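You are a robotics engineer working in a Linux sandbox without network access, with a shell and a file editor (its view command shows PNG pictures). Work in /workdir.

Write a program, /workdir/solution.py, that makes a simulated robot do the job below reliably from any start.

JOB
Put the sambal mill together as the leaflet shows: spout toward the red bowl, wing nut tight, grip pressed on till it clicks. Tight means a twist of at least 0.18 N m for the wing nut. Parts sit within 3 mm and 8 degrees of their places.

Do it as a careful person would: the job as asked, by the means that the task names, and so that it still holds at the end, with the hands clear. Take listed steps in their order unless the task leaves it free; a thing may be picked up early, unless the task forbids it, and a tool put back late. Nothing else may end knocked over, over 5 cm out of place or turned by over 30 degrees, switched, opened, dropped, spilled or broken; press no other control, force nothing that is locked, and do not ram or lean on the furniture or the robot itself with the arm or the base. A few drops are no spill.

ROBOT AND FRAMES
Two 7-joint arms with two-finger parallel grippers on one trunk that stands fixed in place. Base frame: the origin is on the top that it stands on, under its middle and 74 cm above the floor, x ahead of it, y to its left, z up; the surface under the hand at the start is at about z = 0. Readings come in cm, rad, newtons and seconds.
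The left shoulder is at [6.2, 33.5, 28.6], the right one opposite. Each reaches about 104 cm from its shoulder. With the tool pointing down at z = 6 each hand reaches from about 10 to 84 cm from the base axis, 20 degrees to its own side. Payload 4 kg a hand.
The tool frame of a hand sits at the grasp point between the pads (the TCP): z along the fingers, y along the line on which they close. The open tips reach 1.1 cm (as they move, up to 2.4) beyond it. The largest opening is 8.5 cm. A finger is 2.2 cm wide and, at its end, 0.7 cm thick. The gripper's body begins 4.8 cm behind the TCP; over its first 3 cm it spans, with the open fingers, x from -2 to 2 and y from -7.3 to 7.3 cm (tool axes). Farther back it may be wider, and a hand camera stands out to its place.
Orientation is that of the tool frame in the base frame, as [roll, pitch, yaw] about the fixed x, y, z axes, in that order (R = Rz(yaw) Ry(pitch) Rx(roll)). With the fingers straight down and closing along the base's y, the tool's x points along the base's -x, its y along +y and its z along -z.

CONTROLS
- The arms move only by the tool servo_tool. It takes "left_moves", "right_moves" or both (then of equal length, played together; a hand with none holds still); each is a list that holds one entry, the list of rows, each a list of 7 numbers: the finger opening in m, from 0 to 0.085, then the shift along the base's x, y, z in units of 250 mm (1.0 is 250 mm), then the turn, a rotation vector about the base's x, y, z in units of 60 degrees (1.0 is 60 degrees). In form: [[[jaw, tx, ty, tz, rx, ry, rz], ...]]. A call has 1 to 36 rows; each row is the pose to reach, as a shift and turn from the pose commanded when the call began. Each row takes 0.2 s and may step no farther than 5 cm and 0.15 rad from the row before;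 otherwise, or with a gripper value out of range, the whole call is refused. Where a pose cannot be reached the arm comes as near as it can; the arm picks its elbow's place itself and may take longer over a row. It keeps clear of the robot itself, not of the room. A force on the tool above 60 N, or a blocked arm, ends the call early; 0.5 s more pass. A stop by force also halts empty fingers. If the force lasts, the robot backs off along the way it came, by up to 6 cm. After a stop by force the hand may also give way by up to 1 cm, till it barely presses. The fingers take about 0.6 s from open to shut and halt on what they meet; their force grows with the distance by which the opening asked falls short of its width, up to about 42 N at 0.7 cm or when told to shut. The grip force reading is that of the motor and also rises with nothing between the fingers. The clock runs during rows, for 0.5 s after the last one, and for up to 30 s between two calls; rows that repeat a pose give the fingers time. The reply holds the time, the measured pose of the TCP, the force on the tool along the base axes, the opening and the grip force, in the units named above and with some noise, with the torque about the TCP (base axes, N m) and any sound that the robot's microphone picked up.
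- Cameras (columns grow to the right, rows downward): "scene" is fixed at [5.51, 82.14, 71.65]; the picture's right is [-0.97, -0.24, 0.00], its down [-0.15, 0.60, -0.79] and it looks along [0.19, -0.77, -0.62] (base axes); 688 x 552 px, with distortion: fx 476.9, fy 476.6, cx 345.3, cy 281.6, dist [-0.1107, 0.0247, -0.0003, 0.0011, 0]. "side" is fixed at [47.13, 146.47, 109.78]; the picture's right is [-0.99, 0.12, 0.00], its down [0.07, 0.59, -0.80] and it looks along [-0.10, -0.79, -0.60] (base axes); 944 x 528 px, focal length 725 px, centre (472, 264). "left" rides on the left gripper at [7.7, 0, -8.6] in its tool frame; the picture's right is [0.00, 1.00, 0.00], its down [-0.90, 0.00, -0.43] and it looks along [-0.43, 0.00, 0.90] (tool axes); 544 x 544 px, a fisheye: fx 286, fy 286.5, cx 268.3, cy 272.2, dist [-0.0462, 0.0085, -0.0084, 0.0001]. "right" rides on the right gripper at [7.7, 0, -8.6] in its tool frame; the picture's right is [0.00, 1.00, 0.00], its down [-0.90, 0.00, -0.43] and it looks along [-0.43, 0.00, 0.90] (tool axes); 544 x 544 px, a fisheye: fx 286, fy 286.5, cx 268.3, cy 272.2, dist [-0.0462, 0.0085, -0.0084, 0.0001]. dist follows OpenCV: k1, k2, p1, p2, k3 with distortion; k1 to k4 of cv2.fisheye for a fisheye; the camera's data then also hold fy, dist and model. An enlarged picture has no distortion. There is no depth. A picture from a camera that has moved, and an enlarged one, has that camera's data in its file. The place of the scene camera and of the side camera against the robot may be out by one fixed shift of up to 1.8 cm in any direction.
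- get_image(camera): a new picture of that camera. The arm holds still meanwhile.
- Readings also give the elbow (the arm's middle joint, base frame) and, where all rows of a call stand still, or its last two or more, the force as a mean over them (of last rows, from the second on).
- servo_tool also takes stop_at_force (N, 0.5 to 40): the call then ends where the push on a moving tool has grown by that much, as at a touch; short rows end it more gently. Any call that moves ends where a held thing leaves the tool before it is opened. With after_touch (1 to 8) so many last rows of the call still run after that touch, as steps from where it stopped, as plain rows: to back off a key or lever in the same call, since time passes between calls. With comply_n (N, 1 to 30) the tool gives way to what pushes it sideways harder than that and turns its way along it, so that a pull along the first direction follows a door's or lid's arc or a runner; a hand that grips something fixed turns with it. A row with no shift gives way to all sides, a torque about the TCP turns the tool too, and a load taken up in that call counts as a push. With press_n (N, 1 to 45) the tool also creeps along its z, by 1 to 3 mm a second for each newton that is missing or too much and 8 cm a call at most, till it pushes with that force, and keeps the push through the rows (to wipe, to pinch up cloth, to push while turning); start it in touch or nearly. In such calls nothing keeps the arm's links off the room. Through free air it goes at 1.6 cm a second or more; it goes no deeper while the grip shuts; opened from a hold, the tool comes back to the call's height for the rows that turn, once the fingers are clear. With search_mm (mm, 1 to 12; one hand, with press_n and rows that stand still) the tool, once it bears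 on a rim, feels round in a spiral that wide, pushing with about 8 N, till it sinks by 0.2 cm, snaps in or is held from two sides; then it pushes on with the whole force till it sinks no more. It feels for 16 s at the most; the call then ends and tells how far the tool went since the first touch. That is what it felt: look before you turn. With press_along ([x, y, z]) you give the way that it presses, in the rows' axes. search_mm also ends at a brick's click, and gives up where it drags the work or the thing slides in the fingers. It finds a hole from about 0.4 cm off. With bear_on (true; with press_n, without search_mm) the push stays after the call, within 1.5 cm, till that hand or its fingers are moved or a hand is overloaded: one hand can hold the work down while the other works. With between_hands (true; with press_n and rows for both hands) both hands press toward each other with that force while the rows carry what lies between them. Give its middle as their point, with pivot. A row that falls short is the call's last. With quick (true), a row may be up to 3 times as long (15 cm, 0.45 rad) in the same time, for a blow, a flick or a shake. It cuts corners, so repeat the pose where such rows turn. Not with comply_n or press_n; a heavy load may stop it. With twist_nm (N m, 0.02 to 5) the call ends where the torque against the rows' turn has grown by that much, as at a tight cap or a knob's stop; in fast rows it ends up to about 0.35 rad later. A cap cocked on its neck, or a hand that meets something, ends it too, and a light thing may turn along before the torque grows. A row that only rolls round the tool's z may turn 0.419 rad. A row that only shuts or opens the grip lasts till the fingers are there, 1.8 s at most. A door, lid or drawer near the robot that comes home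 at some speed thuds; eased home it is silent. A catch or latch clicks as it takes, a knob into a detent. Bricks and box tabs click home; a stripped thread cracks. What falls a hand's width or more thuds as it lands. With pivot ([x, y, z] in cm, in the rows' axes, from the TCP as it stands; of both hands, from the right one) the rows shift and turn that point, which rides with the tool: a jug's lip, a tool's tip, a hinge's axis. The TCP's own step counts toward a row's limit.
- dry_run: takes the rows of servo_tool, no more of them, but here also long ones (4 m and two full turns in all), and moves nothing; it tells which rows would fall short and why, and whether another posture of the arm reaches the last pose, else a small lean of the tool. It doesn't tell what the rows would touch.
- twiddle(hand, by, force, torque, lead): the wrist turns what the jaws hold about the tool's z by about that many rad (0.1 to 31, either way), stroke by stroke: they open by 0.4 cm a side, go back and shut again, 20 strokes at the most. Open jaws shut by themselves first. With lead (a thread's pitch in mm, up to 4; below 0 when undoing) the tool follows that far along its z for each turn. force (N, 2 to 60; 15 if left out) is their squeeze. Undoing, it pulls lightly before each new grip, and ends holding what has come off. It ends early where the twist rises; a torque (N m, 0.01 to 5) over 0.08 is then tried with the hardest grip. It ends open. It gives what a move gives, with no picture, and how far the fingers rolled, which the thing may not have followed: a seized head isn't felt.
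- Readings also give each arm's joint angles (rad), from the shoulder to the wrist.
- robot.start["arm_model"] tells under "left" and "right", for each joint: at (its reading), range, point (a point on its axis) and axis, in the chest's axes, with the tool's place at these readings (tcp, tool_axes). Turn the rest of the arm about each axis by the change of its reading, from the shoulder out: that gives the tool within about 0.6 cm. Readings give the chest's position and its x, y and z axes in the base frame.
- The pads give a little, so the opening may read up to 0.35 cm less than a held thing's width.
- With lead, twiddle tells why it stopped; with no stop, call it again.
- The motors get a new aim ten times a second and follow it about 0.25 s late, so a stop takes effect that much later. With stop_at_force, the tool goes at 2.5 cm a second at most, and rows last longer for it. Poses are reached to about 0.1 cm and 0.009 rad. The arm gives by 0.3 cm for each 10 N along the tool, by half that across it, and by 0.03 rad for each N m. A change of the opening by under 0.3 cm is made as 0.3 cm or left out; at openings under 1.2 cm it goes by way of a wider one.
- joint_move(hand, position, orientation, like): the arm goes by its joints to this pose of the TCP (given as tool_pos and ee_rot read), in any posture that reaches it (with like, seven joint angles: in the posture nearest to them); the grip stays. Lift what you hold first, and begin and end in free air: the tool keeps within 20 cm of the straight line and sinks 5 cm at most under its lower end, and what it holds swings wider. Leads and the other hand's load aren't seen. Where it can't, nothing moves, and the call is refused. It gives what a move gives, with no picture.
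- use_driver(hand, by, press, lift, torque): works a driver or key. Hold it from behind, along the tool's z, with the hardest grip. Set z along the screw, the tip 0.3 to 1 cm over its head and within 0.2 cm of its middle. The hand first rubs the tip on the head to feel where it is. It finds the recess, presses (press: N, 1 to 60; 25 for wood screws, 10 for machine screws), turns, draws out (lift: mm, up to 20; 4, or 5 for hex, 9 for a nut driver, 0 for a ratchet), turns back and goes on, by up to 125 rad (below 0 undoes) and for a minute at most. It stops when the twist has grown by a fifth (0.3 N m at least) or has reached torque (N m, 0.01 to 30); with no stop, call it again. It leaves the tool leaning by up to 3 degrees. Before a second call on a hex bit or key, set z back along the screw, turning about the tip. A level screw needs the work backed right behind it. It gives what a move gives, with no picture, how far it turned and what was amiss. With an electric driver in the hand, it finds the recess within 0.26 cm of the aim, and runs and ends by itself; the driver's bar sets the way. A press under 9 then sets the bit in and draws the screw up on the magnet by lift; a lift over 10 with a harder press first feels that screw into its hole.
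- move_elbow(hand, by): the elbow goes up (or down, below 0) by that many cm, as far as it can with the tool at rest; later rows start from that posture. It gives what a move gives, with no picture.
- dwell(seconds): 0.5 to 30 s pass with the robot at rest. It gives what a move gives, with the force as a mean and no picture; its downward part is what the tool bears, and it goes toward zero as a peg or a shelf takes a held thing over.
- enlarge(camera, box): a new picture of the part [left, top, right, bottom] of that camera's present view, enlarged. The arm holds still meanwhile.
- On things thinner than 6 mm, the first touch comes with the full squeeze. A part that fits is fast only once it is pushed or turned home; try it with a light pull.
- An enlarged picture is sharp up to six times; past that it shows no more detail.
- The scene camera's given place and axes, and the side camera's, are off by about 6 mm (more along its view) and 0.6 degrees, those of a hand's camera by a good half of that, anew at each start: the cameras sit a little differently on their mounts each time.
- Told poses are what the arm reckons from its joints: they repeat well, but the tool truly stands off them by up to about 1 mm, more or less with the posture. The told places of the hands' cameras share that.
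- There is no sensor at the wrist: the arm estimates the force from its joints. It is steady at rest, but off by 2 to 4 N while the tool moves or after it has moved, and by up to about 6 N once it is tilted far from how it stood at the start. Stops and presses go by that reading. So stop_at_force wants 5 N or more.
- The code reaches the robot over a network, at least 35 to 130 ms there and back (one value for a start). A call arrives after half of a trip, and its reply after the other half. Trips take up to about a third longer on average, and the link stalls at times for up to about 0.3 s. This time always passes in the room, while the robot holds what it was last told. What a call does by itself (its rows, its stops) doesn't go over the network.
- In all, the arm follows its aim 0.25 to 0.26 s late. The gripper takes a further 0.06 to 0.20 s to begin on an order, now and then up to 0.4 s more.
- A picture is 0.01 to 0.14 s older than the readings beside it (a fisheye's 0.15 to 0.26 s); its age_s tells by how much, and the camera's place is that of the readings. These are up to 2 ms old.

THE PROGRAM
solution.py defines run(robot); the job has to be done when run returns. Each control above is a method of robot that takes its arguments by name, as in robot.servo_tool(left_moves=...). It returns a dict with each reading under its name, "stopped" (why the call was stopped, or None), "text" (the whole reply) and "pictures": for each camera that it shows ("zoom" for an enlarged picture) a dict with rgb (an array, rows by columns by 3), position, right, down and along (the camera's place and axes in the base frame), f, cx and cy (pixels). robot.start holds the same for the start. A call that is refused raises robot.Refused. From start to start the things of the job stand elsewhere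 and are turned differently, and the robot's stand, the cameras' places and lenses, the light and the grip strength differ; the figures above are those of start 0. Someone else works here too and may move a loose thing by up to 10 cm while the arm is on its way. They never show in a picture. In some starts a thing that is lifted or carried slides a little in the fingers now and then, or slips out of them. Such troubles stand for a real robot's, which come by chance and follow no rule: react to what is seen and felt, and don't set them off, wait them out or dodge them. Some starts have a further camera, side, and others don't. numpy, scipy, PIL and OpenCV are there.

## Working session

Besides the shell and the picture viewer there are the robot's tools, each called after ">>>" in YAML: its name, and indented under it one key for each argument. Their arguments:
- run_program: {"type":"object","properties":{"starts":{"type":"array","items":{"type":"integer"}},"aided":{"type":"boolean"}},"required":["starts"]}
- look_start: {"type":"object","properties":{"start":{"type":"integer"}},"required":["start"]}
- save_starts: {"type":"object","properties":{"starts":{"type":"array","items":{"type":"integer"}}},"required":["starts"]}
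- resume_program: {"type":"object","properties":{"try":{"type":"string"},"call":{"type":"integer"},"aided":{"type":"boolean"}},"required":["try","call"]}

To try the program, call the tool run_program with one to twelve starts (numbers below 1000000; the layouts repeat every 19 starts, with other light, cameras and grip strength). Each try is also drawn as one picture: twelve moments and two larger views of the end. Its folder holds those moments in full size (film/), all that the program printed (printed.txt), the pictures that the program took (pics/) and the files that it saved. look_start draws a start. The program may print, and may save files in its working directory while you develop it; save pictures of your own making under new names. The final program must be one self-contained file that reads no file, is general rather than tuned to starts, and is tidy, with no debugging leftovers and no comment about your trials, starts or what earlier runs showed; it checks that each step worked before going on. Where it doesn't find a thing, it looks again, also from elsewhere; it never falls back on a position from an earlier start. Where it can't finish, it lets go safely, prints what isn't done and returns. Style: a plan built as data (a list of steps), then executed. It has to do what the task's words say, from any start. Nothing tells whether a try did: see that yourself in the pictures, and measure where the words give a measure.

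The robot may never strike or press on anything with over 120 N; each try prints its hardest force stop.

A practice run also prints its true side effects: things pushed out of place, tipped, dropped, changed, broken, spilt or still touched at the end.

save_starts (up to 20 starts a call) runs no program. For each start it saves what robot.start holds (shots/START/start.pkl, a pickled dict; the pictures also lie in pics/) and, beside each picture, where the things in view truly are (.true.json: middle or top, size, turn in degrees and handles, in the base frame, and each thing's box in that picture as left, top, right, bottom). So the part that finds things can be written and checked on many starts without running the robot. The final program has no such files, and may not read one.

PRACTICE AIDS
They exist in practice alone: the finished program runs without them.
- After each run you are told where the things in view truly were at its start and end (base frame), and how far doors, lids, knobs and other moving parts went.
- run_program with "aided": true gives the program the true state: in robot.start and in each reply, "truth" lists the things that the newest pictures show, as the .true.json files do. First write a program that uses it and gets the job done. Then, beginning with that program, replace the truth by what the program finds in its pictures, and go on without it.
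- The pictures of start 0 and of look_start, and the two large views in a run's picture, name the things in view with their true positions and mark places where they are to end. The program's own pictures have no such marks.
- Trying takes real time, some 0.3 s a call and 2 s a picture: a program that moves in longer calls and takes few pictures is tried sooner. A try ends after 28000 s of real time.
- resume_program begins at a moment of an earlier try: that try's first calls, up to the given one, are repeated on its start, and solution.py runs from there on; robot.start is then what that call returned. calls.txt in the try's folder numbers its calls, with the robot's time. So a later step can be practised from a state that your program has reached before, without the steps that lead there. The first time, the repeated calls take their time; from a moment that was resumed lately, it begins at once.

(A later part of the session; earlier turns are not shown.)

```bash
cd /workdir; cat src/00* src/10* src/20* src/30*
```

```text
"""Assemble the sambal mill as its leaflet shows.

The hand cameras find the mill and its parts by fitting edge models. Each part
is then picked up, measured in the fingers, lined up with the spindle (or the
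crank pin), lowered until it is seated, and checked. The job is the list PLAN
near the end of this file. Lengths are in cm, angles in rad, poses are 4x4.
"""
import itertools
import re
from dataclasses import dataclass, field

import cv2
import numpy as np
from scipy import ndimage
from scipy.sparse import csgraph
from scipy.spatial.transform import Rotation

DEG = np.pi / 180
UP = np.array([0.0, 0.0, 1.0])
AROUND = np.arange(24) * 15 * DEG


class Trouble(Exception):
    """A step did not work out; it may be tried again."""
    cost = 1                  # how many of the step's tries it uses up


class NoWay(Trouble):
    """An arm cannot get to where it should."""


class Missing(Trouble):
    """A search of the whole table has not turned a part up."""
    cost = 4


# ---------------------------------------------------------------- geometry

def frame(at=(0, 0, 0), yaw=0.0, pitch=0.0, roll=0.0):
    pose = np.eye(4)
    pose[:3, :3] = Rotation.from_euler("xyz", [roll, pitch, yaw]).as_matrix()
    pose[:3, 3] = at
    return pose


def inverse(pose):
    return np.linalg.inv(pose)


def shifted(pose, by):
    pose = pose.copy()
    pose[..., :3, 3] += by
    return pose


def nudged(pose, step):
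    """The pose shifted by step[:3] and turned in place by step[3:], in its parent's axes."""
    pose = shifted(pose, step[:3])
    pose[:3, :3] = Rotation.from_rotvec(step[3:]).as_matrix() @ pose[:3, :3]
    return pose


def difference(start, goal):
    """The step that nudges start onto goal."""
    turn = Rotation.from_matrix(goal[:3, :3] @ start[:3, :3].T).as_rotvec()
    return np.r_[goal[:3, 3] - start[:3, 3], turn]


def apply(pose, points):
    if np.ndim(points) == 1:
        return pose[..., :3, :3] @ points + pose[..., :3, 3]
    return np.asarray(points, float) @ np.swapaxes(pose[..., :3, :3], -1, -2) + pose[..., None, :3, 3]


def unit(v):
    return v / np.maximum(np.linalg.norm(v, axis=-1, keepdims=True), 1e-9)


def wrap(angle, period=2 * np.pi):
    return (angle + period / 2) % period - period / 2


def yaw_of(pose):
    return np.arctan2(pose[1, 0], pose[0, 0])


def bearing(vector):
    return np.arctan2(vector[1], vector[0])


def tilt_of(pose):
    return np.arccos(np.clip(pose[2, 2], -1, 1))


def pointing_down(at, yaw, lean=0.0):
    """A tool pose with the camera side toward yaw and the wrist leaning to that side by lean."""
    return frame(at, yaw, lean) @ frame(roll=np.pi)


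def along(a, b, count):
    return np.linspace(np.asarray(a, float), np.asarray(b, float), count)


def balls(centres, radius):
    centres = np.asarray(centres, float).reshape(-1, 3)
    return np.c_[centres, np.full(len(centres), radius)]


def carry(pose, balls):
    return np.c_[apply(pose, balls[:, :3]), balls[:, 3]]


def grid(xs, ys, zs):
    return list(itertools.product(xs, ys, zs))


# ---------------------------------------------------------------- obstacles
# An obstacle is a function that gives the signed distance of points from it.

def _outside(gaps):
    return np.linalg.norm(np.maximum(gaps, 0), axis=-1) + np.minimum(gaps.max(axis=-1), 0)


def box(pose, low, high):
    middle, half = (np.add(high, low) / 2, np.subtract(high, low) / 2)
    return lambda p: _outside(np.abs((p - pose[:3, 3]) @ pose[:3, :3] - middle) - half)


def drum(pose, radius, bottom, top, bore=-np.inf):
    def distance(p):
        p = (p - pose[:3, 3]) @ pose[:3, :3]
        out = np.hypot(p[..., 0], p[..., 1])
        return _outside(np.stack([np.maximum(out - radius, bore - out),
                                  np.abs(p[..., 2] - (top + bottom) / 2) - (top - bottom) / 2], -1))
    return distance


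def rod_distance(p, a, b):
    t = np.clip(np.sum((p - a) * (b - a), -1, keepdims=True)
                / np.maximum(np.sum((b - a) ** 2, -1, keepdims=True), 1e-9), 0, 1)
    return np.linalg.norm(p - a - t * (b - a), axis=-1)


def rod(a, b, radius):
    return lambda p: rod_distance(p, np.asarray(a, float), np.asarray(b, float)) - radius


def wall(point, normal):
    return lambda p: (p - point) @ normal


def padded(obstacle, margin):
    return lambda p: obstacle(p) - margin


TRUNK = [drum(frame(), 5.3, 0, 4.8), drum(frame(), 3.8, 0, 9),
         box(frame(), (-11, -2.9, 7.8), (6.4, 2.9, 10.5)),
         rod((0, 0, 10), (-16, 0, 71), 2.2), rod((-16, 0, 71), (-11, 0, 85), 8)]
TRUNK_BALLS = np.vstack([balls([(0, 0, 1), (0, 0, 3.5)], 5.4), balls(along((-9, 0, 9), (4.5, 0, 9), 5), 3.4),
                         balls(along((0, 0, 10), (-16, 0, 71), 18), 2.6)])


# ---------------------------------------------------------------- arm and gripper shape

OPEN = 8.5


def fingertip(opening):
    """How far the fingertips reach beyond the TCP."""
    return np.sqrt(5.75 ** 2 - (opening / 2 - 0.57) ** 2) - 3.3


def finger_balls(opening):
    """Balls (x, y, z, radius) in the tool frame that fill both fingers and their links."""
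    half, tip = opening / 2, fingertip(opening)
    shut = 0.8 * (1 - opening / OPEN)
    knuckle = (3.06 + 3.15 * np.cos(shut) + 0.61 * np.sin(shut),
               -8.35 + 3.15 * np.sin(shut) - 0.61 * np.cos(shut))
    side = [balls(grid((-0.75, 0, 0.75), [half + 0.35], tip - np.linspace(0.35, 3.4, 6)), 0.37),
            balls(grid((-0.3, 0.3), [half + 0.85], tip - np.array([0.9, 1.9, 2.9])), 0.5)]
    for x in (-1, 1):
        side += [balls(along((1.25 * x, 1.32, -7.75), (0.9 * x, half + 0.75, tip - 4.4), 6), 0.7),
                 balls(along((0.7 * x, half + 2.5, tip - 4.9), (0.7 * x, *knuckle), 5), 0.75)]
    side = np.vstack(side)
    return np.vstack([side, side * (1, -1, 1, 1)])


BODY_BALLS = np.vstack([
    balls(grid([0], (-1.2, 1.2), [-6.2]), 1.5), balls(grid([0], (-2.6, 0, 2.6), [-8.3]), 1.7),
    balls([(2.8 * np.cos(a), 2.8 * np.sin(a), -10.3) for a in np.arange(8) * np.pi / 4], 1.1),
    balls(along((0, 0, -12.7), (0, 0, -23), 5), 3.95), balls([(0, 0, -26.5)], 4.6),
    balls(grid([-4.85], (-1.1, 0, 1.1), (-8.4, -10, -11.6)), 0.7),
    balls([(8.3, 0, -9.8)], 2.15), balls([(5.3, 0, -11.4)], 0.9),
    balls(grid([6.3], (-3, 0, 3), [-14.8]), 2.1)])


def hand_balls(opening, margin=0.5):
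    return np.vstack([finger_balls(opening), BODY_BALLS + (0, 0, 0, margin)])


def _about(axis, angle):
    """Rotation matrices about y (1) or z (2)."""
    i, j = ((2, 0), (0, 1))[axis - 1]
    m = np.zeros(angle.shape + (3, 3))
    m[..., axis, axis] = 1
    m[..., i, i] = m[..., j, j] = np.cos(angle)
    m[..., j, i] = np.sin(angle)
    m[..., i, j] = -np.sin(angle)
    return m


def _zyz(m):
    return np.stack([np.arctan2(m[..., 1, 2], m[..., 0, 2]), np.arccos(np.clip(m[..., 2, 2], -1, 1)),
                     np.arctan2(m[..., 2, 1], -m[..., 2, 0])], -1)


class Arm:
    """The arm as ball joint, hinge and ball joint; sizes come from the robot's own model."""

    def __init__(self, start, side):
        model = start["arm_model"][side]
        chest = frame(start["chest position"])
        chest[:3, :3] = np.array(start["chest axes"]).T
        points, axes = apply(chest, model["point"]), np.array(model["axis"]) @ chest[:3, :3].T
        links = unit(np.array([UP, points[3] - points[1], points[5] - points[3], points[6] - points[5]]))
        self.signs = np.ones(7)
        self.signs[::2] = np.sign(np.sum(links * axes[::2], axis=1))
        self.shoulder = np.r_[points[0, :2], points[1, 2]]
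        self.upper, self.fore = np.linalg.norm(points[[3, 5]] - points[[1, 3]], axis=1)
        self.hand = np.linalg.norm(apply(chest, model["tcp"]) - points[5])
        self.limits = np.array(model["range"])
        self.column = drum(frame(self.shoulder), 5.0, -self.shoulder[2], 6)
        self.waiting = [self.column, rod(self.shoulder, self.shoulder + self.upper * UP, 7)]

    def joints(self, tool, swivel=0.0):
        """Joint angles for tool poses, the elbow swivelled away from its highest place."""
        reach = tool[..., :3, 3] - self.hand * tool[..., :3, 2] - self.shoulder
        line = unit(reach)
        span = np.clip(np.linalg.norm(reach, axis=-1, keepdims=True),
                       self.upper - self.fore + 0.1, self.upper + self.fore - 1e-3)
        out = (self.upper ** 2 + span ** 2 - self.fore ** 2) / (2 * span)
        high = unit(UP - line[..., 2:] * line)
        aside = np.cos(swivel) * high + np.sin(swivel) * np.cross(line, high)
        elbow = out * line + np.sqrt(self.upper ** 2 - out ** 2) * aside
        upper, fore = unit(elbow), unit(span * line - elbow)
        hinge = unit(np.cross(upper, fore))
        first = _zyz(np.stack([np.cross(hinge, upper), hinge, upper], -1))
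        first = np.where(np.abs(first[..., 2:]) > np.pi / 2, wrap(first * (1, -1, 1) + (np.pi, 0, np.pi)), first)
        last = _zyz(np.stack([np.cross(hinge, fore), hinge, fore], -2) @ tool[..., :3, :3] * (-1, -1, 1))
        bend = np.arccos(np.clip(np.sum(upper * fore, -1, keepdims=True), -1, 1))
        return np.concatenate([first, bend, last], -1) * self.signs

    def posture(self, joints):
        """Elbow, wrist and tool pose for joint angles."""
        angles = joints * self.signs
        turn, at, places = np.eye(3), self.shoulder, []
        for k, length in enumerate((self.upper, self.fore, self.hand)):
            turn = turn @ _about(2, angles[..., 2 * k]) @ _about(1, angles[..., 2 * k + 1])
            at = at + length * turn[..., 2]
            places.append(at)
        tool = np.zeros(joints.shape[:-1] + (4, 4))
        tool[..., :3, :3] = turn @ _about(2, angles[..., 6] + np.pi)
        tool[..., :3, 3], tool[..., 3, 3] = at, 1
        return places[0], places[1], tool

    def slack(self, joints):
        """The least distance of a joint from its stops."""
        room = np.minimum(joints - self.limits[:, 0], self.limits[:, 1] - joints)
        room[..., 3::2] = np.minimum(room[..., 3::2], np.abs(joints[..., 3::2]) - 0.3)
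        return room.min(axis=-1)

    def balls(self, joints, opening):
        """Balls in the base frame that cover the arm and its hand."""
        elbow, wrist, tool = self.posture(joints)
        return np.vstack([balls(along(self.shoulder * (1, 1, 0), self.shoulder, 7), 5.0),
                          balls(along(self.shoulder, elbow, 9), 6.0), balls(along(elbow, wrist, 8), 5.5),
                          carry(tool, hand_balls(opening, 0.1))])

    def obstacles(self, joints):
        elbow, wrist, tool = self.posture(joints)
        return [self.column, rod(self.shoulder, elbow, 7), rod(elbow, wrist, 6.5),
                rod(wrist, tool[:3, 3], 5), rod(apply(tool, (2, 0, -14)), apply(tool, (2, 0, -6)), 9.5)]

    def gaps(self, joints, carried, obstacles):
        """The gap between the arm, with the balls that ride on its tool, and each obstacle; last, that to itself."""
        elbow, wrist, tool = self.posture(joints)
        riding = apply(tool, carried[:, :3])
        share = np.linspace(0, 1, 6)[:, None]
        links = np.concatenate([self.shoulder + (0.4 + 0.6 * share) * (elbow - self.shoulder)[..., None, :],
                                elbow[..., None, :] + share * (wrist - elbow)[..., None, :]], -2)
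        centres = np.concatenate([riding, links], -2)
        radii = np.r_[carried[:, 3], np.full(6, 8.0), np.linspace(8.5, 6.5, 6)]
        gaps = [(obstacle(centres) - radii).min(axis=-1) for obstacle in obstacles]
        own = np.minimum(self.column(riding), rod_distance(riding, self.shoulder, elbow[..., None, :]) - 5.5)
        return np.array(gaps + [(own - carried[:, 3]).min(axis=-1) - 1.0])

    def clearance(self, joints, carried, obstacles):
        return self.gaps(joints, carried, obstacles).min(axis=0)


# ---------------------------------------------------------------- edge models
# Edges are arrays of short segments, each a pair of points.

def strokes(corners, step):
    points = [along(a, b, 2 + int(np.linalg.norm(b - a) / step)) for a, b in zip(corners, corners[1:])]
    return np.vstack([np.stack([line[:-1], line[1:]], 1) for line in points])


def ring(radius, z, sides, step):
    count = sides or max(32, int(2 * np.pi * radius / step))
    angles = (np.arange(count + 1) + 0.5) * 2 * np.pi / count
    radius = radius / np.cos(np.pi / count)
    corners = np.c_[radius * np.cos(angles), radius * np.sin(angles), np.full(count + 1, z)]
    return strokes(corners, step) if sides else np.stack([corners[:-1], corners[1:]], 1)


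class Solid:
    """A body made from a closed flat outline; a hole counts as a little wider, a body as narrower."""
    CELL = 0.02

    def __init__(self, outline, at=None):
        self.outline = np.array(outline, float)
        self.place = frame() if at is None else at
        self.home = inverse(self.place)
        self.corner = self.outline.min(axis=0) - 4 * self.CELL
        cells = np.round((self.outline - self.corner) / self.CELL).astype(np.int32)
        filled = cv2.fillPoly(np.zeros(cells.max(axis=0)[::-1] + 5, np.uint8), [cells], 1)
        self.filled = np.array([change(filled, np.ones((5, 5), np.uint8)) for change in (cv2.erode, cv2.dilate)], bool)

    def covers(self, across, up, hole):
        column, row = (np.clip((value - low) / self.CELL + 0.5, 0, size - 1).astype(int)
                       for value, low, size in zip((across, up), self.corner, self.filled.shape[::-1]))
        return self.filled[int(hole), row, column]


class Turned(Solid):
    """A (radius, height) outline swept round z: smoothly, or as a polygon with a flat toward x.

    The corners listed in soft are rounded, and notch is half the width of an opening toward x.
    """

    def __init__(self, outline, sides=0, at=None, soft=(), notch=0.0):
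        super().__init__([(radius or -0.1, z) for radius, z in outline], at)
        self.sides, self.soft, self.notch = sides, soft, notch

    def in_notch(self, p):
        return (p[..., 0] > 0) & (np.abs(p[..., 1]) < self.notch)

    def holds(self, points, hole=False):
        p = apply(self.home, points)
        radius = np.hypot(p[..., 0], p[..., 1])
        if self.sides:
            radius = radius * np.cos(wrap(np.arctan2(p[..., 1], p[..., 0]), 2 * np.pi / self.sides))
        return self.covers(radius, p[..., 2], hole) & ~self.in_notch(p)

    def edges(self, eye, step):
        """The creases, and the outline as seen from the eye."""
        x, y, z = apply(self.home, eye)
        found = []
        for k, (r0, z0) in enumerate(self.outline):
            (r_, z_), (r1, z1) = self.outline[k - 1], self.outline[(k + 1) % len(self.outline)]
            if r0 > 0:
                line = ring(r0, z0, self.sides, step)
                out = line.mean(axis=1)[:, :2] @ (x, y) / r0 - r0
                facing = ((z0 - z_) * out - (r0 - r_) * (z - z0)) * ((z1 - z0) * out - (r1 - r0) * (z - z0))
                found.append(line[facing < 0] if k in self.soft else line)
            if min(r0, r1) <= 0 or z0 == z1:
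                continue
            if self.sides:
                angles = (np.arange(self.sides) + 0.5) * 2 * np.pi / self.sides
                r0, r1 = np.array([r0, r1]) / np.cos(np.pi / self.sides)
            else:
                lean = (r0 + (r1 - r0) / (z1 - z0) * (z - z0)) / max(np.hypot(x, y), 1e-6)
                angles = np.arctan2(y, x) + np.arccos(lean) * np.array([-1, 1]) if abs(lean) < 1 else ()
            found += [strokes(np.array([(r0 * np.cos(a), r0 * np.sin(a), z0),
                                        (r1 * np.cos(a), r1 * np.sin(a), z1)]), step) for a in angles]
        found = np.vstack(found)
        return apply(self.place, found[~self.in_notch(found.mean(axis=1))])


class Slab(Solid):
    """An (x, z) outline that reaches from y = near to y = far."""

    def __init__(self, outline, near, far, at=None):
        super().__init__(outline, at)
        self.near, self.far = near, far

    def holds(self, points, hole=False):
        p = apply(self.home, points)
        between = np.abs(2 * p[..., 1] - self.near - self.far) < abs(self.far - self.near) - 4 * self.CELL
        return between & self.covers(p[..., 0], p[..., 2], hole)

    def edges(self, eye, step):
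        faces = np.array([np.insert(self.outline, 1, y, axis=1) for y in (self.near, self.far)])
        lines = [np.vstack([face, face[:1]]) for face in faces] + list(faces.swapaxes(0, 1))
        return apply(self.place, np.vstack([strokes(line, step) for line in lines]))


def tube(inner, outer, bottom, top, **options):
    return Turned([(inner, bottom), (outer, bottom), (outer, top), (inner, top)], **options)


def block(low, high):
    (x0, y0, z0), (x1, y1, z1) = low, high
    return Slab([(x0, z0), (x1, z0), (x1, z1), (x0, z1)], y0, y1)


@dataclass
class Shape:
    solids: list
    holes: list = field(default_factory=list)     # solids cut out of the others
    plain: list = field(default_factory=list)     # solids that hide edges but show none

    def edge_points(self, eye, step):
        """Points on the edges and the edges' directions there."""
        found = np.vstack([solid.edges(eye, step) for solid in self.solids + self.holes])
        return found.mean(axis=1), unit(found[:, 1] - found[:, 0])

    def hides(self, points, eye):
        steps = np.r_[np.arange(0.04, 0.6, 0.06), np.arange(0.6, 6, 0.13), np.arange(6, 22, 0.3)]
        path = points[:, None] + unit(eye - points)[:, None] * steps[:, None]
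        inside = np.any([solid.holds(path) for solid in self.solids + self.plain], axis=0)
        for hole in self.holes:
            inside &= ~hole.holds(path, True)
        return inside.any(axis=1)
```

```bash
cd /workdir; cat src/85* ; cat src/95*
```

```text
# ---------------------------------------------------------------- picking parts up and putting them down

BACK_OFF = 9.0
SPARE, LOOSE = 1.5, 0.8       # how much wider than the part the jaws open, to take it and to leave it
TOUCH = 7.0                   # the force that counts as meeting something


@dataclass
class Transfer:
    """A way to take a part from where it is to a goal."""
    hand: Hand
    hold: Hold
    start: np.ndarray     # the joints just short of the part


def backed(tools, distance):
    return tools @ frame((0, 0, -distance))


def rate_puts(cell, hand, part, hold, goals, rise, onto, swing=0.0):
    """Judge coming down on each goal from rise above, turning there by up to swing, and backing off."""
    path = [shifted(goals @ hold.tool, height * UP) for height in (rise, rise / 2)]
    path += [backed(goals @ frame(yaw=turn) @ hold.tool, back)
             for turn in np.linspace(0, swing, 1 + int(np.ceil(abs(swing) / 0.7))) for back in (0, BACK_OFF)]
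    return rate_moves(hand.arm, np.stack(path, 1), hand_balls(hold.width + LOOSE),
                      [TABLE] + cell.obstacles(onto, [part]), cell.surroundings([part] + onto) + hand.other.arm.waiting)


def can_put(cell, hand, goals, rise, swing):
    """Whether the held part can be put on the mill at one of the goals."""
    hold = Hold(inverse(hand.held), hand.span, 0)
    return rate_puts(cell, hand, hand.part, hold, goals, rise, cell.mounted, swing)[1].any()


def plan_transfer(cell, part, choices, goals, rise, onto, swing=0.0):
    """The best hand and hold to take the part to one of the goals, or None."""
    place = cell.places[part]
    under = [PEG_BOARD] * (part in (SPACER, WASHER)) + cell.mounted * cell.on_post(place)
    best = (0.0, None)
    for hand, width in itertools.product(cell.hands, sorted({hold.width for hold in choices})):
        some = [hold for hold in choices if hold.width == width]
        tools = place @ np.array([hold.tool for hold in some])
        path = [backed(tools, BACK_OFF), backed(tools, BACK_OFF / 2), tools, shifted(tools, BACK_OFF * UP)]
        starts, merit = rate_moves(hand.arm, np.stack(path, 1), hand_balls(width + SPARE),
                                   [TABLE] + cell.obstacles(under, [part]),
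                                   cell.surroundings([part] + under) + hand.other.arm.waiting)
        costs = [hold.cost for hold in some] + 1.5 * np.minimum(cell.shunned(hand, starts), 2) * np.ones(len(some))
        merit = (merit > 0) * (merit + 6 - costs)
        for k in np.argsort(-merit):
            if merit[k] <= 0 or merit[k] + 3 <= best[0] + 0.15:
                break
            end = rate_puts(cell, hand, part, some[k], goals, rise, onto, swing)[1].max(initial=0)
            if end > 0 and merit[k] + end > best[0]:
                best = (merit[k] + end, Transfer(hand, some[k], starts[k]))
    return best[1]


def sight(cell, hand, part):
    """Measure where a loose part stands, and make sure that it is still there."""
    place, screens = cell.places[part], cell.screens(part)
    can_turn = bool(part.period or place[2, 2] < 0.99)
    view = hand.look(np.vstack([apply(shifted(place, by), part.outline()) for by in ((1, 1, 0), (-1, -1, 0))]))
    fit = refine(part.shape, place, [view], (1, 1, 0.03, 0, 0, 0.2 * can_turn), 0.6, screens)
    if fit.support < 0.5:
        cell.lose(part)
        raise Trouble(f"the {part.name} is no longer where it was")
    cell.places[part] = shifted(fit.pose, (place[2, 3] - fit.pose[2, 3]) * UP)


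def grasp(cell, part, transfer):
    """Close in on the part, looking again on the way, and shut the fingers on it."""
    hand, hold = transfer.hand, transfer.hold
    cell.make_room(hand)
    hand.set_jaw(hold.width + SPARE)
    cell.failed.append((hand, transfer.start))
    cell.travel(hand, transfer.start)
    hand.call("dwell", seconds=0.5)
    for back in (5.5, 2.5, 0.0):
        sight(cell, hand, part)
        hand.go(backed(cell.places[part] @ hold.tool, back), 0.4, stop_at_force=TOUCH + 2)
    sight(cell, hand, part)
    hand.set_jaw(hold.width - 1.0)
    hand.part, hand.held, hand.span, hand.doubtful = part, inverse(hand.pose) @ cell.places.pop(part), hold.width, False
    hand.check_grip()
    cell.failed.pop()
    return hand


def pick_up(cell, part, transfer):
    lift(cell, grasp(cell, part, transfer))
    return transfer.hand


def lift(cell, hand):
    """Raise the held part off the table, or off the post that it is on."""
    threaded = cell.on_post(hand.load)
    rise = SPINDLE_TOP + 3 - hand.load[2, 3] if threaded else BACK_OFF
    if threaded:
        done = hand.shift(max(rise, 0) * UP, 0.4, stop_at_force=20)
    else:
        done = hand.shift(2.0 * UP, 0.5) and hand.shift((rise - 2.0) * UP, 2.0)
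    hand.check_grip()
    if not done:
        raise Trouble(f"the {hand.part.name} did not come up: {hand.stopped}")


def lower(hand, height, pace=0.2):
    """Lower the held part to a height or until it meets something; give the height that it has then."""
    hand.shift((height - hand.load[2, 3]) * UP, pace, stop_at_force=TOUCH)
    hand.check_grip()
    return hand.load[2, 3]


def let_go(cell, hand, place):
    """Open the fingers and back away from the part, which stays at place."""
    part, hand.part = hand.part, None
    cell.places[part] = place
    hand.set_jaw(hand.span + LOOSE)
    back_away(hand)


def back_away(hand):
    """Draw the fingers back; where the arm cannot go that way, raise them instead."""
    start = hand.pose
    hand.shift(-BACK_OFF * start[:3, 2], 1.5)
    if np.linalg.norm(hand.pose[:3, 3] - start[:3, 3]) < BACK_OFF - 2:
        hand.shift(max(SPINDLE_TOP + 6 - hand.pose[2, 3], 3) * UP, 0.5, stop_at_force=TOUCH + 5)


def hover(cell, hand, goals, rise, onto, swing=0.0):
    """Carry the held part to rise above the best of the goals; give that goal."""
    joints, merit = rate_puts(cell, hand, hand.part, Hold(inverse(hand.held), hand.span, 0), goals, rise, onto, swing)
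    if not merit.any():
        raise Trouble(f"the {hand.part.name} cannot be put there as it is held")
    cell.travel(hand, joints[merit.argmax()])
    hand.check_grip()
    return goals[merit.argmax()]


def free_spots(cell, part, near, rests):
    """Poses for the part, resting in the given ways, on clear and easily reached places of the table."""
    spots = FLOOR_PLAN[::8, ::8][table_round(cell.places[MILL], 12)[::8, ::8]]
    reach = np.array([np.linalg.norm(spots[:, :2] - hand.arm.shoulder[:2], axis=1) for hand in cell.hands])
    spots = spots[(reach.min(axis=0) > 14) & np.any((reach > 31) & (reach < 58), axis=0)]
    room = np.min([obstacle(spots + z * UP) for obstacle in cell.surroundings([part]) for z in (1, 8)], axis=0)
    room -= max(np.linalg.norm(apply(rest, part.outline())[:, :2], axis=1).max() for rest in rests)
    order = np.argsort(np.linalg.norm(spots - near, axis=1) - 8 * np.minimum(room, 8))
    return np.reshape([frame(spots[k], yaw) @ rest for k in order[room[order] > 2][:6]
                       for yaw in AROUND[::2] for rest in rests], (-1, 4, 4))


def ways_to_rest(part, pose):
    """Groups of ways to leave a part on the table, the best first: upright, falling upright, on its side, as it is."""
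    tilt = tilt_of(pose) / DEG
    turns_and_gaps = ((0, 0), (0, 0.9), (20, 0.3), (31, 0.3), (35, 0.3), (38, 0.3), (20, 0.9), (31, 0.9), (38, 0.9))
    groups = [[shifted(part.resting(*tip), gap * UP) for tip in sorted({(turn, 0), (-turn, 0), (0, turn), (0, -turn)})]
              for turn, gap in turns_and_gaps if turn < max(tilt - 40, 1)]
    sideways = [(way * pitch, roll) for pitch, roll in part.falls for way in (1, -1) if pitch < 180]
    return groups + [[part.resting(*tip) for tip in group] for group in (sideways, part.falls) if tilt > 45]


def set_down(cell, hand, goals):
    """Put the held part on the table, at one of the goals."""
    part, goal = hand.part, hover(cell, hand, goals, 5.0, [])
    lower(hand, goal[2, 3] + 2.5, 0.5)
    if lower(hand, goal[2, 3] - 0.45, 0.12) > goal[2, 3] + 2.4:
        raise Trouble(f"the {part.name} met something above the table")
    let_go(cell, hand, goal)
    if hand.doubtful or tilt_of(goal) > 0.1 or goal[2, 3] > 0.1:
        cell.lose(part)


def put_aside(cell, hand):
    """Put the held part down wherever that can be done."""
    cell.make_room(hand)
    hold = Hold(inverse(hand.held), hand.span, 0)
    for rests in ways_to_rest(hand.part, frame(pitch=np.pi)):
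        spots = free_spots(cell, hand.part, hand.load[:3, 3], rests)
        if rate_puts(cell, hand, hand.part, hold, spots, 5.0, [])[1].any():
            return set_down(cell, hand, spots)
    raise Trouble(f"there is no place to put the {hand.part.name} down")


def stage(cell, part):
    """Move a part to where it is easier to take; tell whether that could be done.

    One that has fallen over is set upright, or nearer to that.
    """
    place = cell.places[part]
    fallen = bool(tilt_of(place) > 45 * DEG)
    choices = [*part.holds, *part.spare_holds, *level_holds(part, place) * fallen]
    for rests in ways_to_rest(part, place):
        spots = free_spots(cell, part, place[:3, 3], rests)
        transfer = plan_transfer(cell, part, choices, spots, 5.0, [])
        if transfer:
            hand = pick_up(cell, part, transfer)
            hand.doubtful = fallen
            set_down(cell, hand, spots)
            return True
    return False


def neighbours(cell, part):
    """The loose parts that may keep the fingers from a part, the nearest first."""
    spot = part.foot(cell.places[part]) + UP
    gaps = {other: min(obstacle(spot) for obstacle in cell.obstacles([other]))
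            for other in loose_parts(cell) if other is not part and other in cell.places}
    return sorted((other for other in gaps if gaps[other] < 8), key=gaps.get)


def take(cell, part, goals, rise, swing=0.0):
    """Get the part into a hand so that it can be put at one of the goals, by way of the table if need be."""
    for hand in cell.hands:
        if hand.part is part:
            if not hand.doubtful and can_put(cell, hand, goals, rise, swing):
                return hand
            put_aside(cell, hand)
    for _ in range(5):
        find(cell, part)
        transfer = plan_transfer(cell, part, part.holds, goals, rise, cell.mounted, swing)
        if transfer:
            return pick_up(cell, part, transfer)
        if not any(stage(cell, one) for one in [part] + neighbours(cell, part)):
            cell.lose(part)
            raise Trouble(f"neither hand can get at the {part.name}")
    raise Trouble(f"the {part.name} cannot be taken in a way that suits the mill")


# ---------------------------------------------------------------- the job

@dataclass
class Step:
    what: str
    action: object
    seat: Seat = None


CRANK_SEAT = Seat(CRANK, frame(7.8 * UP, 180 * DEG), base=UPPER_BURR, edge=1.6, heading=-88 * DEG)
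NUT_SEAT = Seat(NUT, frame(19.46 * UP), swing=-205 * DEG)
GRIP_SEAT = Seat(GRIP, frame(CRANK_PIN + UP), base=CRANK, post=CRANK, top=3.0, drop=0.8)
PLAN = [
    Step("mill and parts found", survey),
    Step("pan on the boss, spout toward the bowl", slide_on, Seat(PAN, frame(5.5 * UP, 90 * DEG))),
    Step("lower burr on the boss", slide_on, Seat(LOWER_BURR, frame(5.86 * UP), swing=70 * DEG)),
    Step("brass spacer in the lower burr", slide_on, Seat(SPACER, frame(8.56 * UP), drop=0.8)),
    Step("upper burr on the spacer", slide_on, Seat(UPPER_BURR, frame(9.16 * UP, 90 * DEG))),
    Step("hopper on the upper burr", slide_on, Seat(HOPPER, frame(10.76 * UP))),
    Step("crank on the upper burr's hexagon", slide_on, CRANK_SEAT),
    Step("nylon washer on the crank", slide_on, Seat(WASHER, frame(18.56 * UP))),
    Step("wing nut started on the thread", start_nut, NUT_SEAT),
    Step("wing nut tight", tighten_nut, NUT_SEAT),
    Step("grip on the crank's pin", slide_on, GRIP_SEAT),
    Step("grip pressed home", press_grip, GRIP_SEAT),
]
TRIES = 12


def recover(cell):
    """Get both hands into free air after a step went wrong."""
    for hand in cell.hands:
        if hand.part in cell.mounted:
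            let_go(cell, hand, hand.load)
        elif hand.gripping:
            if hand.load[2, 3] < 5 or cell.on_post(hand.load):
                lift(cell, hand)
        else:
            if hand.part:
                cell.lose(hand.part, hand.load)
                hand.part = None
                hand.set_jaw(hand.span + LOOSE)
            if hand.pose[2, 3] < 12:
                back_away(hand)


def clear_hands(cell):
    """Put down whatever is still held, and take the hands away."""
    for hand in sorted(cell.hands, key=lambda hand: hand.part is None):
        try:
            recover(cell)
            if hand.part:
                put_aside(cell, hand)
            cell.park(hand)
        except Trouble as trouble:
            print(f"Clearing the {hand.side} hand: {trouble}")


def run(robot):
    cell = Cell(robot)
    number, failures, troubled = 0, [0] * len(PLAN), False
    while number < len(PLAN) and failures[number] < TRIES:
        step = PLAN[number]
        try:
            if troubled:
                recover(cell)
            step.action(cell, step.seat)
            number, troubled = number + 1, False
            cell.failed.clear()
        except Exception as trouble:
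            print(f"{step.what}: {trouble}")
            failures[number], troubled = failures[number] + getattr(trouble, "cost", Missing.cost), True
            cell.failed += [(hand, hand.joints) for hand in cell.hands]
            undone = [k for k, other in enumerate(PLAN) if other.seat and other.seat.part not in cell.mounted]
            number = min([number] + undone)
    clear_hands(cell)
    if number < len(PLAN):
        print("Not done: " + "; ".join(step.what for step in PLAN[number:]))
    else:
        print("The mill is assembled.")
```

```bash
cd /workdir; cat src/90*
```

```text
# ---------------------------------------------------------------- putting parts on the mill

HOVER = 3.0
BOSS_TOP = 8.05
DOWN = [0, 0, -1]
CAMERA_PLAY = (0.08, 0.08, 0.08, 0, 0, 0)     # how far a calibrated camera may still be from its told place


@dataclass
class Seat:
    """Where a part belongs."""
    part: Part
    place: np.ndarray            # in the frame of the base
    base: Thing = MILL           # any other than the mill is free to turn on the spindle
    post: Thing = MILL           # what it slides onto
    top: float = SPINDLE_TOP     # the post's height in its own frame
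    swing: float = 0.0           # how far it may have to be turned on the post; it then goes on at any angle
    drop: float = 0.0            # how far above its place the fingers have to leave it
    edge: float = 0.0            # how far above its place it meets an edge that it must not be pressed on
    heading: float = None        # the way that it is to point in the mill's frame, if it turns with its base


def post_watcher(cell, hand, goal, top, swing):
    """Bring the other hand's camera to where it sees the held part and the post from the side."""
    mouth = np.r_[goal[:2, 3], top]
    load = [apply(hand.load, hand.part.outline())] if hand.part else []
    focus = np.vstack([along(mouth - 1.2 * UP, mouth, 16)] + load)
    tools = viewpoints(mouth + UP, AROUND, (18, 32), (28, 38, 50), (-12, -25))
    eyes = (tools @ MOUNT)[:, :3, 3]
    blockers = np.vstack([hand.arm.balls(hand.joints, hand.width), TRUNK_BALLS])
    seen = np.array([in_sight(eye, focus, blockers).mean() for eye in eyes])
    across = np.cross(*(unit((eye - mouth) * (1, 1, 0)) for eye in (eyes, (hand.pose @ MOUNT)[:3, 3])))
    merits = 5 * seen * np.linalg.norm(across, axis=1) - np.linalg.norm(eyes - mouth, axis=1) / 25
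    seated = [goal @ frame(yaw=turn) @ inverse(hand.held) for turn in {0, swing / 2, swing} if hand.part]
    needed = [obstacle for tool in seated for back in (0, BACK_OFF)
              for obstacle in hand.arm.obstacles(hand.arm.joints(backed(tool, back)))]
    hand.other.set_jaw(OPEN)
    cell.take_view(hand.other, tools, merits, needed)


def both_views(hand, points):
    return [one.look(points) for one in (hand, hand.other)]


def measure(cell, hand, seat, mouth, slid=False):
    """Measure with both cameras how the part sits in the fingers, against the post in the same pictures."""
    part, guess = hand.part, hand.load
    views = both_views(hand, np.vstack([apply(guess, part.outline()), mouth + 1.5 * np.r_[np.eye(3), -np.eye(3)]]))
    screens = [(thing.shape, cell.places[thing]) for thing in cell.mounted]
    anchor = (seat.post.shape, cell.places[seat.post])

    def fitted(guess, slack):
        doubt = slack * np.array([1, 1, 1, 0.15, 0.15, 0.15 * bool(part.period)])
        return refine(part.shape, guess, views, doubt, slack, screens, CAMERA_PLAY, anchor)

    fit = fitted(guess, 0.35)
    if slid or fit.support < SURE:
        pads, home = hand.pose[:3, [0, 2, 1]].T, apply(hand.pose, fingertip(hand.span) * UP - UP)
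        widest, reach, steps, tried = (24, 1.2, 8, 1) if fit.support > SURE else (72, 2.6, 13, 3)
        found = [search(part.shape, nudged(frame(home), np.r_[0, 0, 0, turn * DEG * pads[2]]) @ shifted(guess, -home),
                        views, reach, steps=steps, screens=screens, plane=pads)
                 for turn in range(-widest, widest + 1, 6)]
        fits = [fitted(pose, 0.5) for pose, _ in sorted(found, key=lambda one: one[1])[-tried:]]
        fit = max(fit, *fits, key=lambda fit: fit.support)
    if fit.support < CLEAR:
        farther = fitted(fitted(fit.pose, 1.2).pose, 0.35)
        fit = farther if farther.support > fit.support + 0.15 or fit.support < SURE else fit
    if fit.support < SURE:
        hand.doubtful = True
        raise Trouble(f"the {part.name} is not to be seen where the fingers should hold it")
    hand.held = inverse(hand.pose) @ fit.pose


def follow_base(cell, hand, seat, goal):
    """Measure how the seat's base stands turned on the spindle; give the goal turned with it."""
    base, place = seat.base, cell.places[seat.base]
    if base is MILL:
        return goal
    views, screens = both_views(hand, apply(place, base.outline()[-32:] * 1.15)), cell.screens(base)
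    guess = search(base.shape, place, views, 0.2, np.arange(-30, 30, 2) * DEG, 2, screens)[0]
    if seat.post is base:
        fit = refine(base.shape, frame(place[:3, 3], yaw_of(guess)), views, (0, 0, 0.1, 0, 0, 0.1), 0.5, screens)
    else:
        fit = refine(base.shape, guess, views, (0.1, 0.1, 0.1, 0, 0, 0.1), 0.3, screens, CAMERA_PLAY)
    cell.places[base] = place @ frame(yaw=wrap(yaw_of(fit.pose) - yaw_of(place), base.period))
    return cell.places[base] @ inverse(place) @ goal


def line_up(cell, hand, seat, goal, height):
    """Bring the held part over its post, just above a height."""
    def rise_to(gap):
        hand.go(shifted(goal, (height + gap - goal[2, 3]) * UP) @ inverse(hand.held), 0.5, stop_at_force=TOUCH + 5)

    rise_to(0.8)
    measure(cell, hand, seat, np.r_[goal[:2, 3], height])
    rise_to(0.35)


def present(cell, seat):
    """Fetch the part and hold it just above its post; give the hand and the part's goal."""
    turns = AROUND if seat.swing else seat.part.turns()
    goals = np.array([cell.places[seat.base] @ seat.place @ frame(seat.drop * UP, turn) for turn in turns])
    top = cell.places[seat.post][2, 3] + seat.top
    rise = top + HOVER - goals[0, 2, 3]
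    hand = take(cell, seat.part, goals, rise, seat.swing)
    goal = shifted(hover(cell, hand, goals, rise, cell.mounted, seat.swing), -seat.drop * UP)
    post_watcher(cell, hand, goal, top, seat.swing)
    goal = follow_base(cell, hand, seat, goal)
    as_taken = hand.load
    measure(cell, hand, seat, np.r_[goal[:2, 3], top], slid=True)
    if np.any(np.abs(difference(as_taken, hand.load)) > (0.5,) * 3 + (0.1,) * 3):
        if not can_put(cell, hand, shifted(goal, seat.drop * UP)[None], rise, seat.swing):
            hand.doubtful = True
            raise Trouble(f"the {seat.part.name} has slid too far in the fingers")
    line_up(cell, hand, seat, goal, top)
    return hand, goal


def press_rows(hand, steps, force, **options):
    """Run rows that shift and turn the held part while it is pressed down; give how far it sank."""
    before = hand.load[2, 3]
    hand.play(steps, press_n=force, press_along=DOWN, **options)
    hand.check_grip()
    return before - hand.load[2, 3]


def feel_in(hand):
    """Feel round for the hole with a part that is caught on an edge; tell whether it sank."""
    return press_rows(hand, np.zeros((2, 6)), 7.0, search_mm=2.5) > 0.4


def stir_in(hand, edge):
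    """Take the held part down past an edge in small circles and twists, so that no hard push can cock it."""
    lower(hand, edge + 0.2)
    for rows in np.arange(1, 73).reshape(2, 36):
        circling = np.array([(0.18 * np.cos(k * np.pi / 4), 0.18 * np.sin(k * np.pi / 4), 0, 0, 0,
                              2 * DEG * np.sin(k * 2 * np.pi / 11)) for k in rows])
        share = np.arange(1, 37)[:, None] / 36
        hand.play(np.sin(np.pi * share) * circling + share * (0, 0, -0.3, 0, 0, 0), pivot=hand.pivot)
        hand.check_grip()


def twist_in(hand, turns, sink):
    """Press the held part down and turn it by small steps until it has sunk by so much; tell whether it did."""
    before = hand.load[2, 3]
    for turn in turns:
        press_rows(hand, np.arange(1, 4)[:, None] * (0, 0, 0, 0, 0, turn / 3), 5.0, pivot=hand.pivot)
        if hand.load[2, 3] < before - sink:
            return True
    return False


def work_loose(hand, seat, goal):
    """Try to get a part past whatever has stopped it above its seat; tell whether it sank."""
    height = hand.load[2, 3]
    if seat.swing and abs(height - BOSS_TOP) < 0.3:
        return twist_in(hand, [seat.swing / 14] * 14, 0.35)
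    if seat.swing and height < BOSS_TOP:
        return twist_in(hand, np.array([-3, -3, -3, 9, 3]) * DEG, 0.2)
    return not seat.edge and feel_in(hand)


def is_seated(place, goal, drop=0.0):
    off = place[:3, 3] - goal[:3, 3]
    return np.hypot(*off[:2]) < 0.4 and -0.35 < off[2] < 0.25 + drop and tilt_of(place) < (8 + 15 * drop) * DEG


def slide_on(cell, seat):
    """Slide a part down its post to its seat."""
    find(cell, seat.part)
    if seat.part in cell.places and is_home(cell, seat, cell.places[seat.part], seat.drop):
        return cell.mounted.append(seat.part)
    hand, goal = present(cell, seat)
    for _ in range(8):
        if seat.edge:
            stir_in(hand, goal[2, 3] + seat.edge)
        lower(hand, goal[2, 3] + (seat.drop or -0.2))
        if not is_seated(hand.load, goal, seat.drop) and work_loose(hand, seat, goal):
            continue
        measure(cell, hand, seat, hand.load[:3, 3])
        if not seat.part.period:
            goal = frame(goal[:3, 3], yaw_of(hand.load))
        if is_seated(hand.load, goal, seat.drop):
            return leave(cell, hand, seat, goal)
        height = hand.load[2, 3]
        hand.shift(0.8 * UP, 0.3)
        goal = follow_base(cell, hand, seat, goal)
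        line_up(cell, hand, seat, goal, height)
    raise Trouble(f"the {seat.part.name} does not go down to its seat")


def is_home(cell, seat, place, drop):
    """Whether a part that is left at this place is on its seat, or within drop above it."""
    goal = cell.places[seat.base] @ seat.place
    facing = seat.part is not PAN or abs(wrap(yaw_of(place) - yaw_of(goal))) < 6 * DEG
    return facing and is_seated(place, goal, drop + 0.15)


def inspect(cell, hand, seat, drop):
    """Check with both cameras, if need be from several places, that the part is on its seat or within drop above it."""
    part, guess, screens = seat.part, cell.places[seat.part], cell.screens(seat.part)
    for watcher in (None, hand, hand.other, hand):
        if watcher:
            cell.failed.append((watcher.other, watcher.other.joints))
            post_watcher(cell, watcher, guess, guess[2, 3] + part.outline()[:, 2].max(), 0.0)
        views = both_views(hand, apply(guess, part.outline() * 1.2))
        start = guess
        if part is NUT:
            start = search(part.shape, guess, views, 0.2, np.arange(-45, 46, 5) * DEG, 2, screens)[0]
        fit = refine(part.shape, start, views, (0.3, 0.3, 0.5, 0.05, 0.05, 0.1 * bool(part.period)), 0.6, screens)
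        if part is GRIP and fit.support > SURE:
            hub = cell.places[CRANK][:3, 3]
            cell.places[CRANK] = frame(hub, bearing(fit.pose[:3, 3] - hub))
        if fit.support > 0.42 and is_home(cell, seat, fit.pose, drop):
            goal = cell.places[seat.base] @ seat.place
            turn = wrap(yaw_of(fit.pose) - yaw_of(goal), part.period or 2 * np.pi)
            cell.places[part] = goal @ frame(np.clip(fit.pose[2, 3] - goal[2, 3], 0, drop) * UP, turn)
            return
        if fit.support > SURE:
            cell.places[part] = fit.pose
            raise Trouble(f"the {part.name} is not on its seat")
    if part not in cell.mounted:
        cell.lose(part)
    raise Trouble(f"the {part.name} is not to be seen on its seat")


def leave(cell, hand, seat, goal):
    """Let go of a seated part, and check it."""
    if seat.heading is not None:
        turn = wrap(yaw_of(cell.places[MILL]) + seat.heading - yaw_of(hand.load))
        hand.shift((0, 0, 0, 0, 0, turn), pivot=hand.pivot)
        cell.places[seat.base], goal = cell.places[seat.base] @ frame(yaw=turn), goal @ frame(yaw=turn)
    let_go(cell, hand, goal)
    inspect(cell, hand, seat, seat.drop)
    cell.mounted.append(seat.part)


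# ---------------------------------------------------------------- the wing nut and the grip

THREAD_START, PITCH = 20.3, 0.125
TIGHT = 0.18 + 0.12           # N m, with an allowance for the error of the arm's reading
SNUG = 0.3                    # the rise in that reading at which a stroke ends


def stroke(hand, share, rows, **options):
    """Turn the held nut by a share of half a turn, following its thread; give the share that it went."""
    before = yaw_of(hand.pose)
    hand.play(np.arange(1, rows + 1)[:, None] * (0, 0, -PITCH / 2, 0, 0, -np.pi) * share / rows, **options)
    return (wrap(before - yaw_of(hand.pose) - np.pi / 2) + np.pi / 2) / np.pi


def regrip(cell, hand):
    """Open the fingers, turn back by half a turn, square up with the spindle, and take the nut again."""
    hand.set_jaw(5.5)
    hand.play(np.arange(1, 23)[:, None] * (0, 0, 0, 0, 0, np.pi / 22))
    square = pointing_down(np.r_[cell.places[MILL][:2, 3], hand.aim[2]], yaw_of(hand.pose))
    if np.any(np.abs(difference(hand.pose, square)) > (0.12, 0.12, 1, 0.012, 0.012, 1)):
        hand.aim = np.r_[hand.pose[:2, 3], hand.aim[2]]
        place = frame(np.r_[square[:2, 3], hand.load[2, 3]], yaw_of(hand.load))
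        hand.go(square)
        hand.held = inverse(square) @ place
    hand.set_jaw(hand.span - 1.0)
    hand.check_grip()


def start_nut(cell, seat):
    """Turn the nut onto the thread until a light pull no longer lifts it."""
    hand, _ = present(cell, seat)
    if tilt_of(hand.held) < 175 * DEG or np.hypot(*inverse(hand.held)[:2, 3]) > 0.4:
        hand.doubtful = True
        raise Trouble("the wing nut sits askew in the fingers")
    for _ in range(3):
        if lower(hand, THREAD_START - 0.3, 0.1) > THREAD_START + 0.25:
            feel_in(hand)
        stroke(hand, 1, 22, press_n=4.0, press_along=DOWN)
        height = hand.load[2, 3]
        hand.shift(0.5 * UP, 0.1, stop_at_force=TOUCH)
        if hand.load[2, 3] < height + 0.25:
            cell.mounted.append(NUT)
            return regrip(cell, hand)
        stroke(hand, -1, 22)
    raise Trouble("the wing nut does not take the thread")


def twist(hand):
    """The mean torque about the vertical, with the arm at rest."""
    return np.mean([hand.call("dwell", seconds=0.5)[f"{hand.side}_moment"][2] for _ in range(6)])


def run_down(cell, hand, seat):
    """Turn the nut by half turns; wherever it resists, turn it a little further and measure the twist that it bears."""
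    left = 1.0
    for _ in range(45):
        if left < 0.1:
            regrip(cell, hand)
            left += 1
        far = hand.load[2, 3] > seat.place[2, 3] + 0.3
        left -= stroke(hand, left, int(np.ceil(min(left, 1) * (12 if far else 36))), twist_nm=SNUG)
        if hand.stopped:
            left -= stroke(hand, 0.08, 10)
            loaded = twist(hand)
            hand.set_jaw(hand.span + SPARE)
            cell.twist = loaded - twist(hand)
            if cell.twist > TIGHT:
                return print(f"The wing nut bears a twist of {cell.twist:.2f} N m.")
            hand.set_jaw(hand.span - 1.0)
    raise Trouble("the wing nut does not get tight")


def tighten_nut(cell, seat):
    """Run the nut down until it is tight, and check that it is on the washer."""
    hand = next((hand for hand in cell.hands if hand.part is NUT), None)
    if cell.twist < TIGHT:
        if not hand:
            transfer = plan_transfer(cell, NUT, NUT.holds, cell.places[NUT][None], HOVER, cell.mounted, seat.swing)
            if not transfer:
                raise Trouble("neither hand can turn the wing nut")
            hand = grasp(cell, NUT, transfer)
        run_down(cell, hand, seat)
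        let_go(cell, hand, hand.load)
    inspect(cell, hand or cell.hands[0], seat, 0.0)


def press_grip(cell, seat):
    """Press on the top of the grip with the shut fingertips until it snaps home."""
    top = cell.places[GRIP] @ frame(GRIP.outline()[:, 2].max() * UP)
    pushes = [hold for lean in (0, 18, -18, 32, -32)
              for hold in holds((0, 0, 0), 0.0, ALL_ROUND, lean, aside=1.1 * np.sign(lean), cost=abs(lean) / 20)]
    tools = top @ np.array([push.tool for push in pushes])
    paths = np.stack([shifted(tools, height * UP) for height in (5, 2, -1)], 1)
    rated = [rate_moves(hand.arm, paths, hand_balls(0.0), [TABLE], cell.surroundings([GRIP]) + hand.other.arm.waiting)
             for hand in cell.hands]
    merits = np.array([(merit > 0) * (merit + 2 - [push.cost for push in pushes]) for _, merit in rated])
    if not merits.any():
        raise Trouble("neither hand can press on the grip")
    side, best = np.unravel_index(merits.argmax(), merits.shape)
    hand = cell.hands[side]
    cell.make_room(hand)
    hand.set_jaw(0.0)
    cell.travel(hand, rated[side][0][best])
    hand.go(shifted(tools[best], UP), 1.0, stop_at_force=TOUCH + 2)
    hand.shift(-2.0 * UP, 0.2, stop_at_force=TOUCH)
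    for force in (15, 21, 27, 33, 40):
        hand.play(np.zeros((5, 6)), press_n=force, press_along=DOWN)
        snapped = any("snap" in sound or "click" in sound for sound in hand.sounds + hand.other.sounds)
        if snapped:
            break
    hand.shift(6 * UP, 1.0)
    hand.set_jaw(OPEN)
    post_watcher(cell, hand, top, top[2, 3] - 3, 0.0)
    inspect(cell, hand, seat, 0.0)
    if not snapped:
        raise Trouble("the grip did not click")
```

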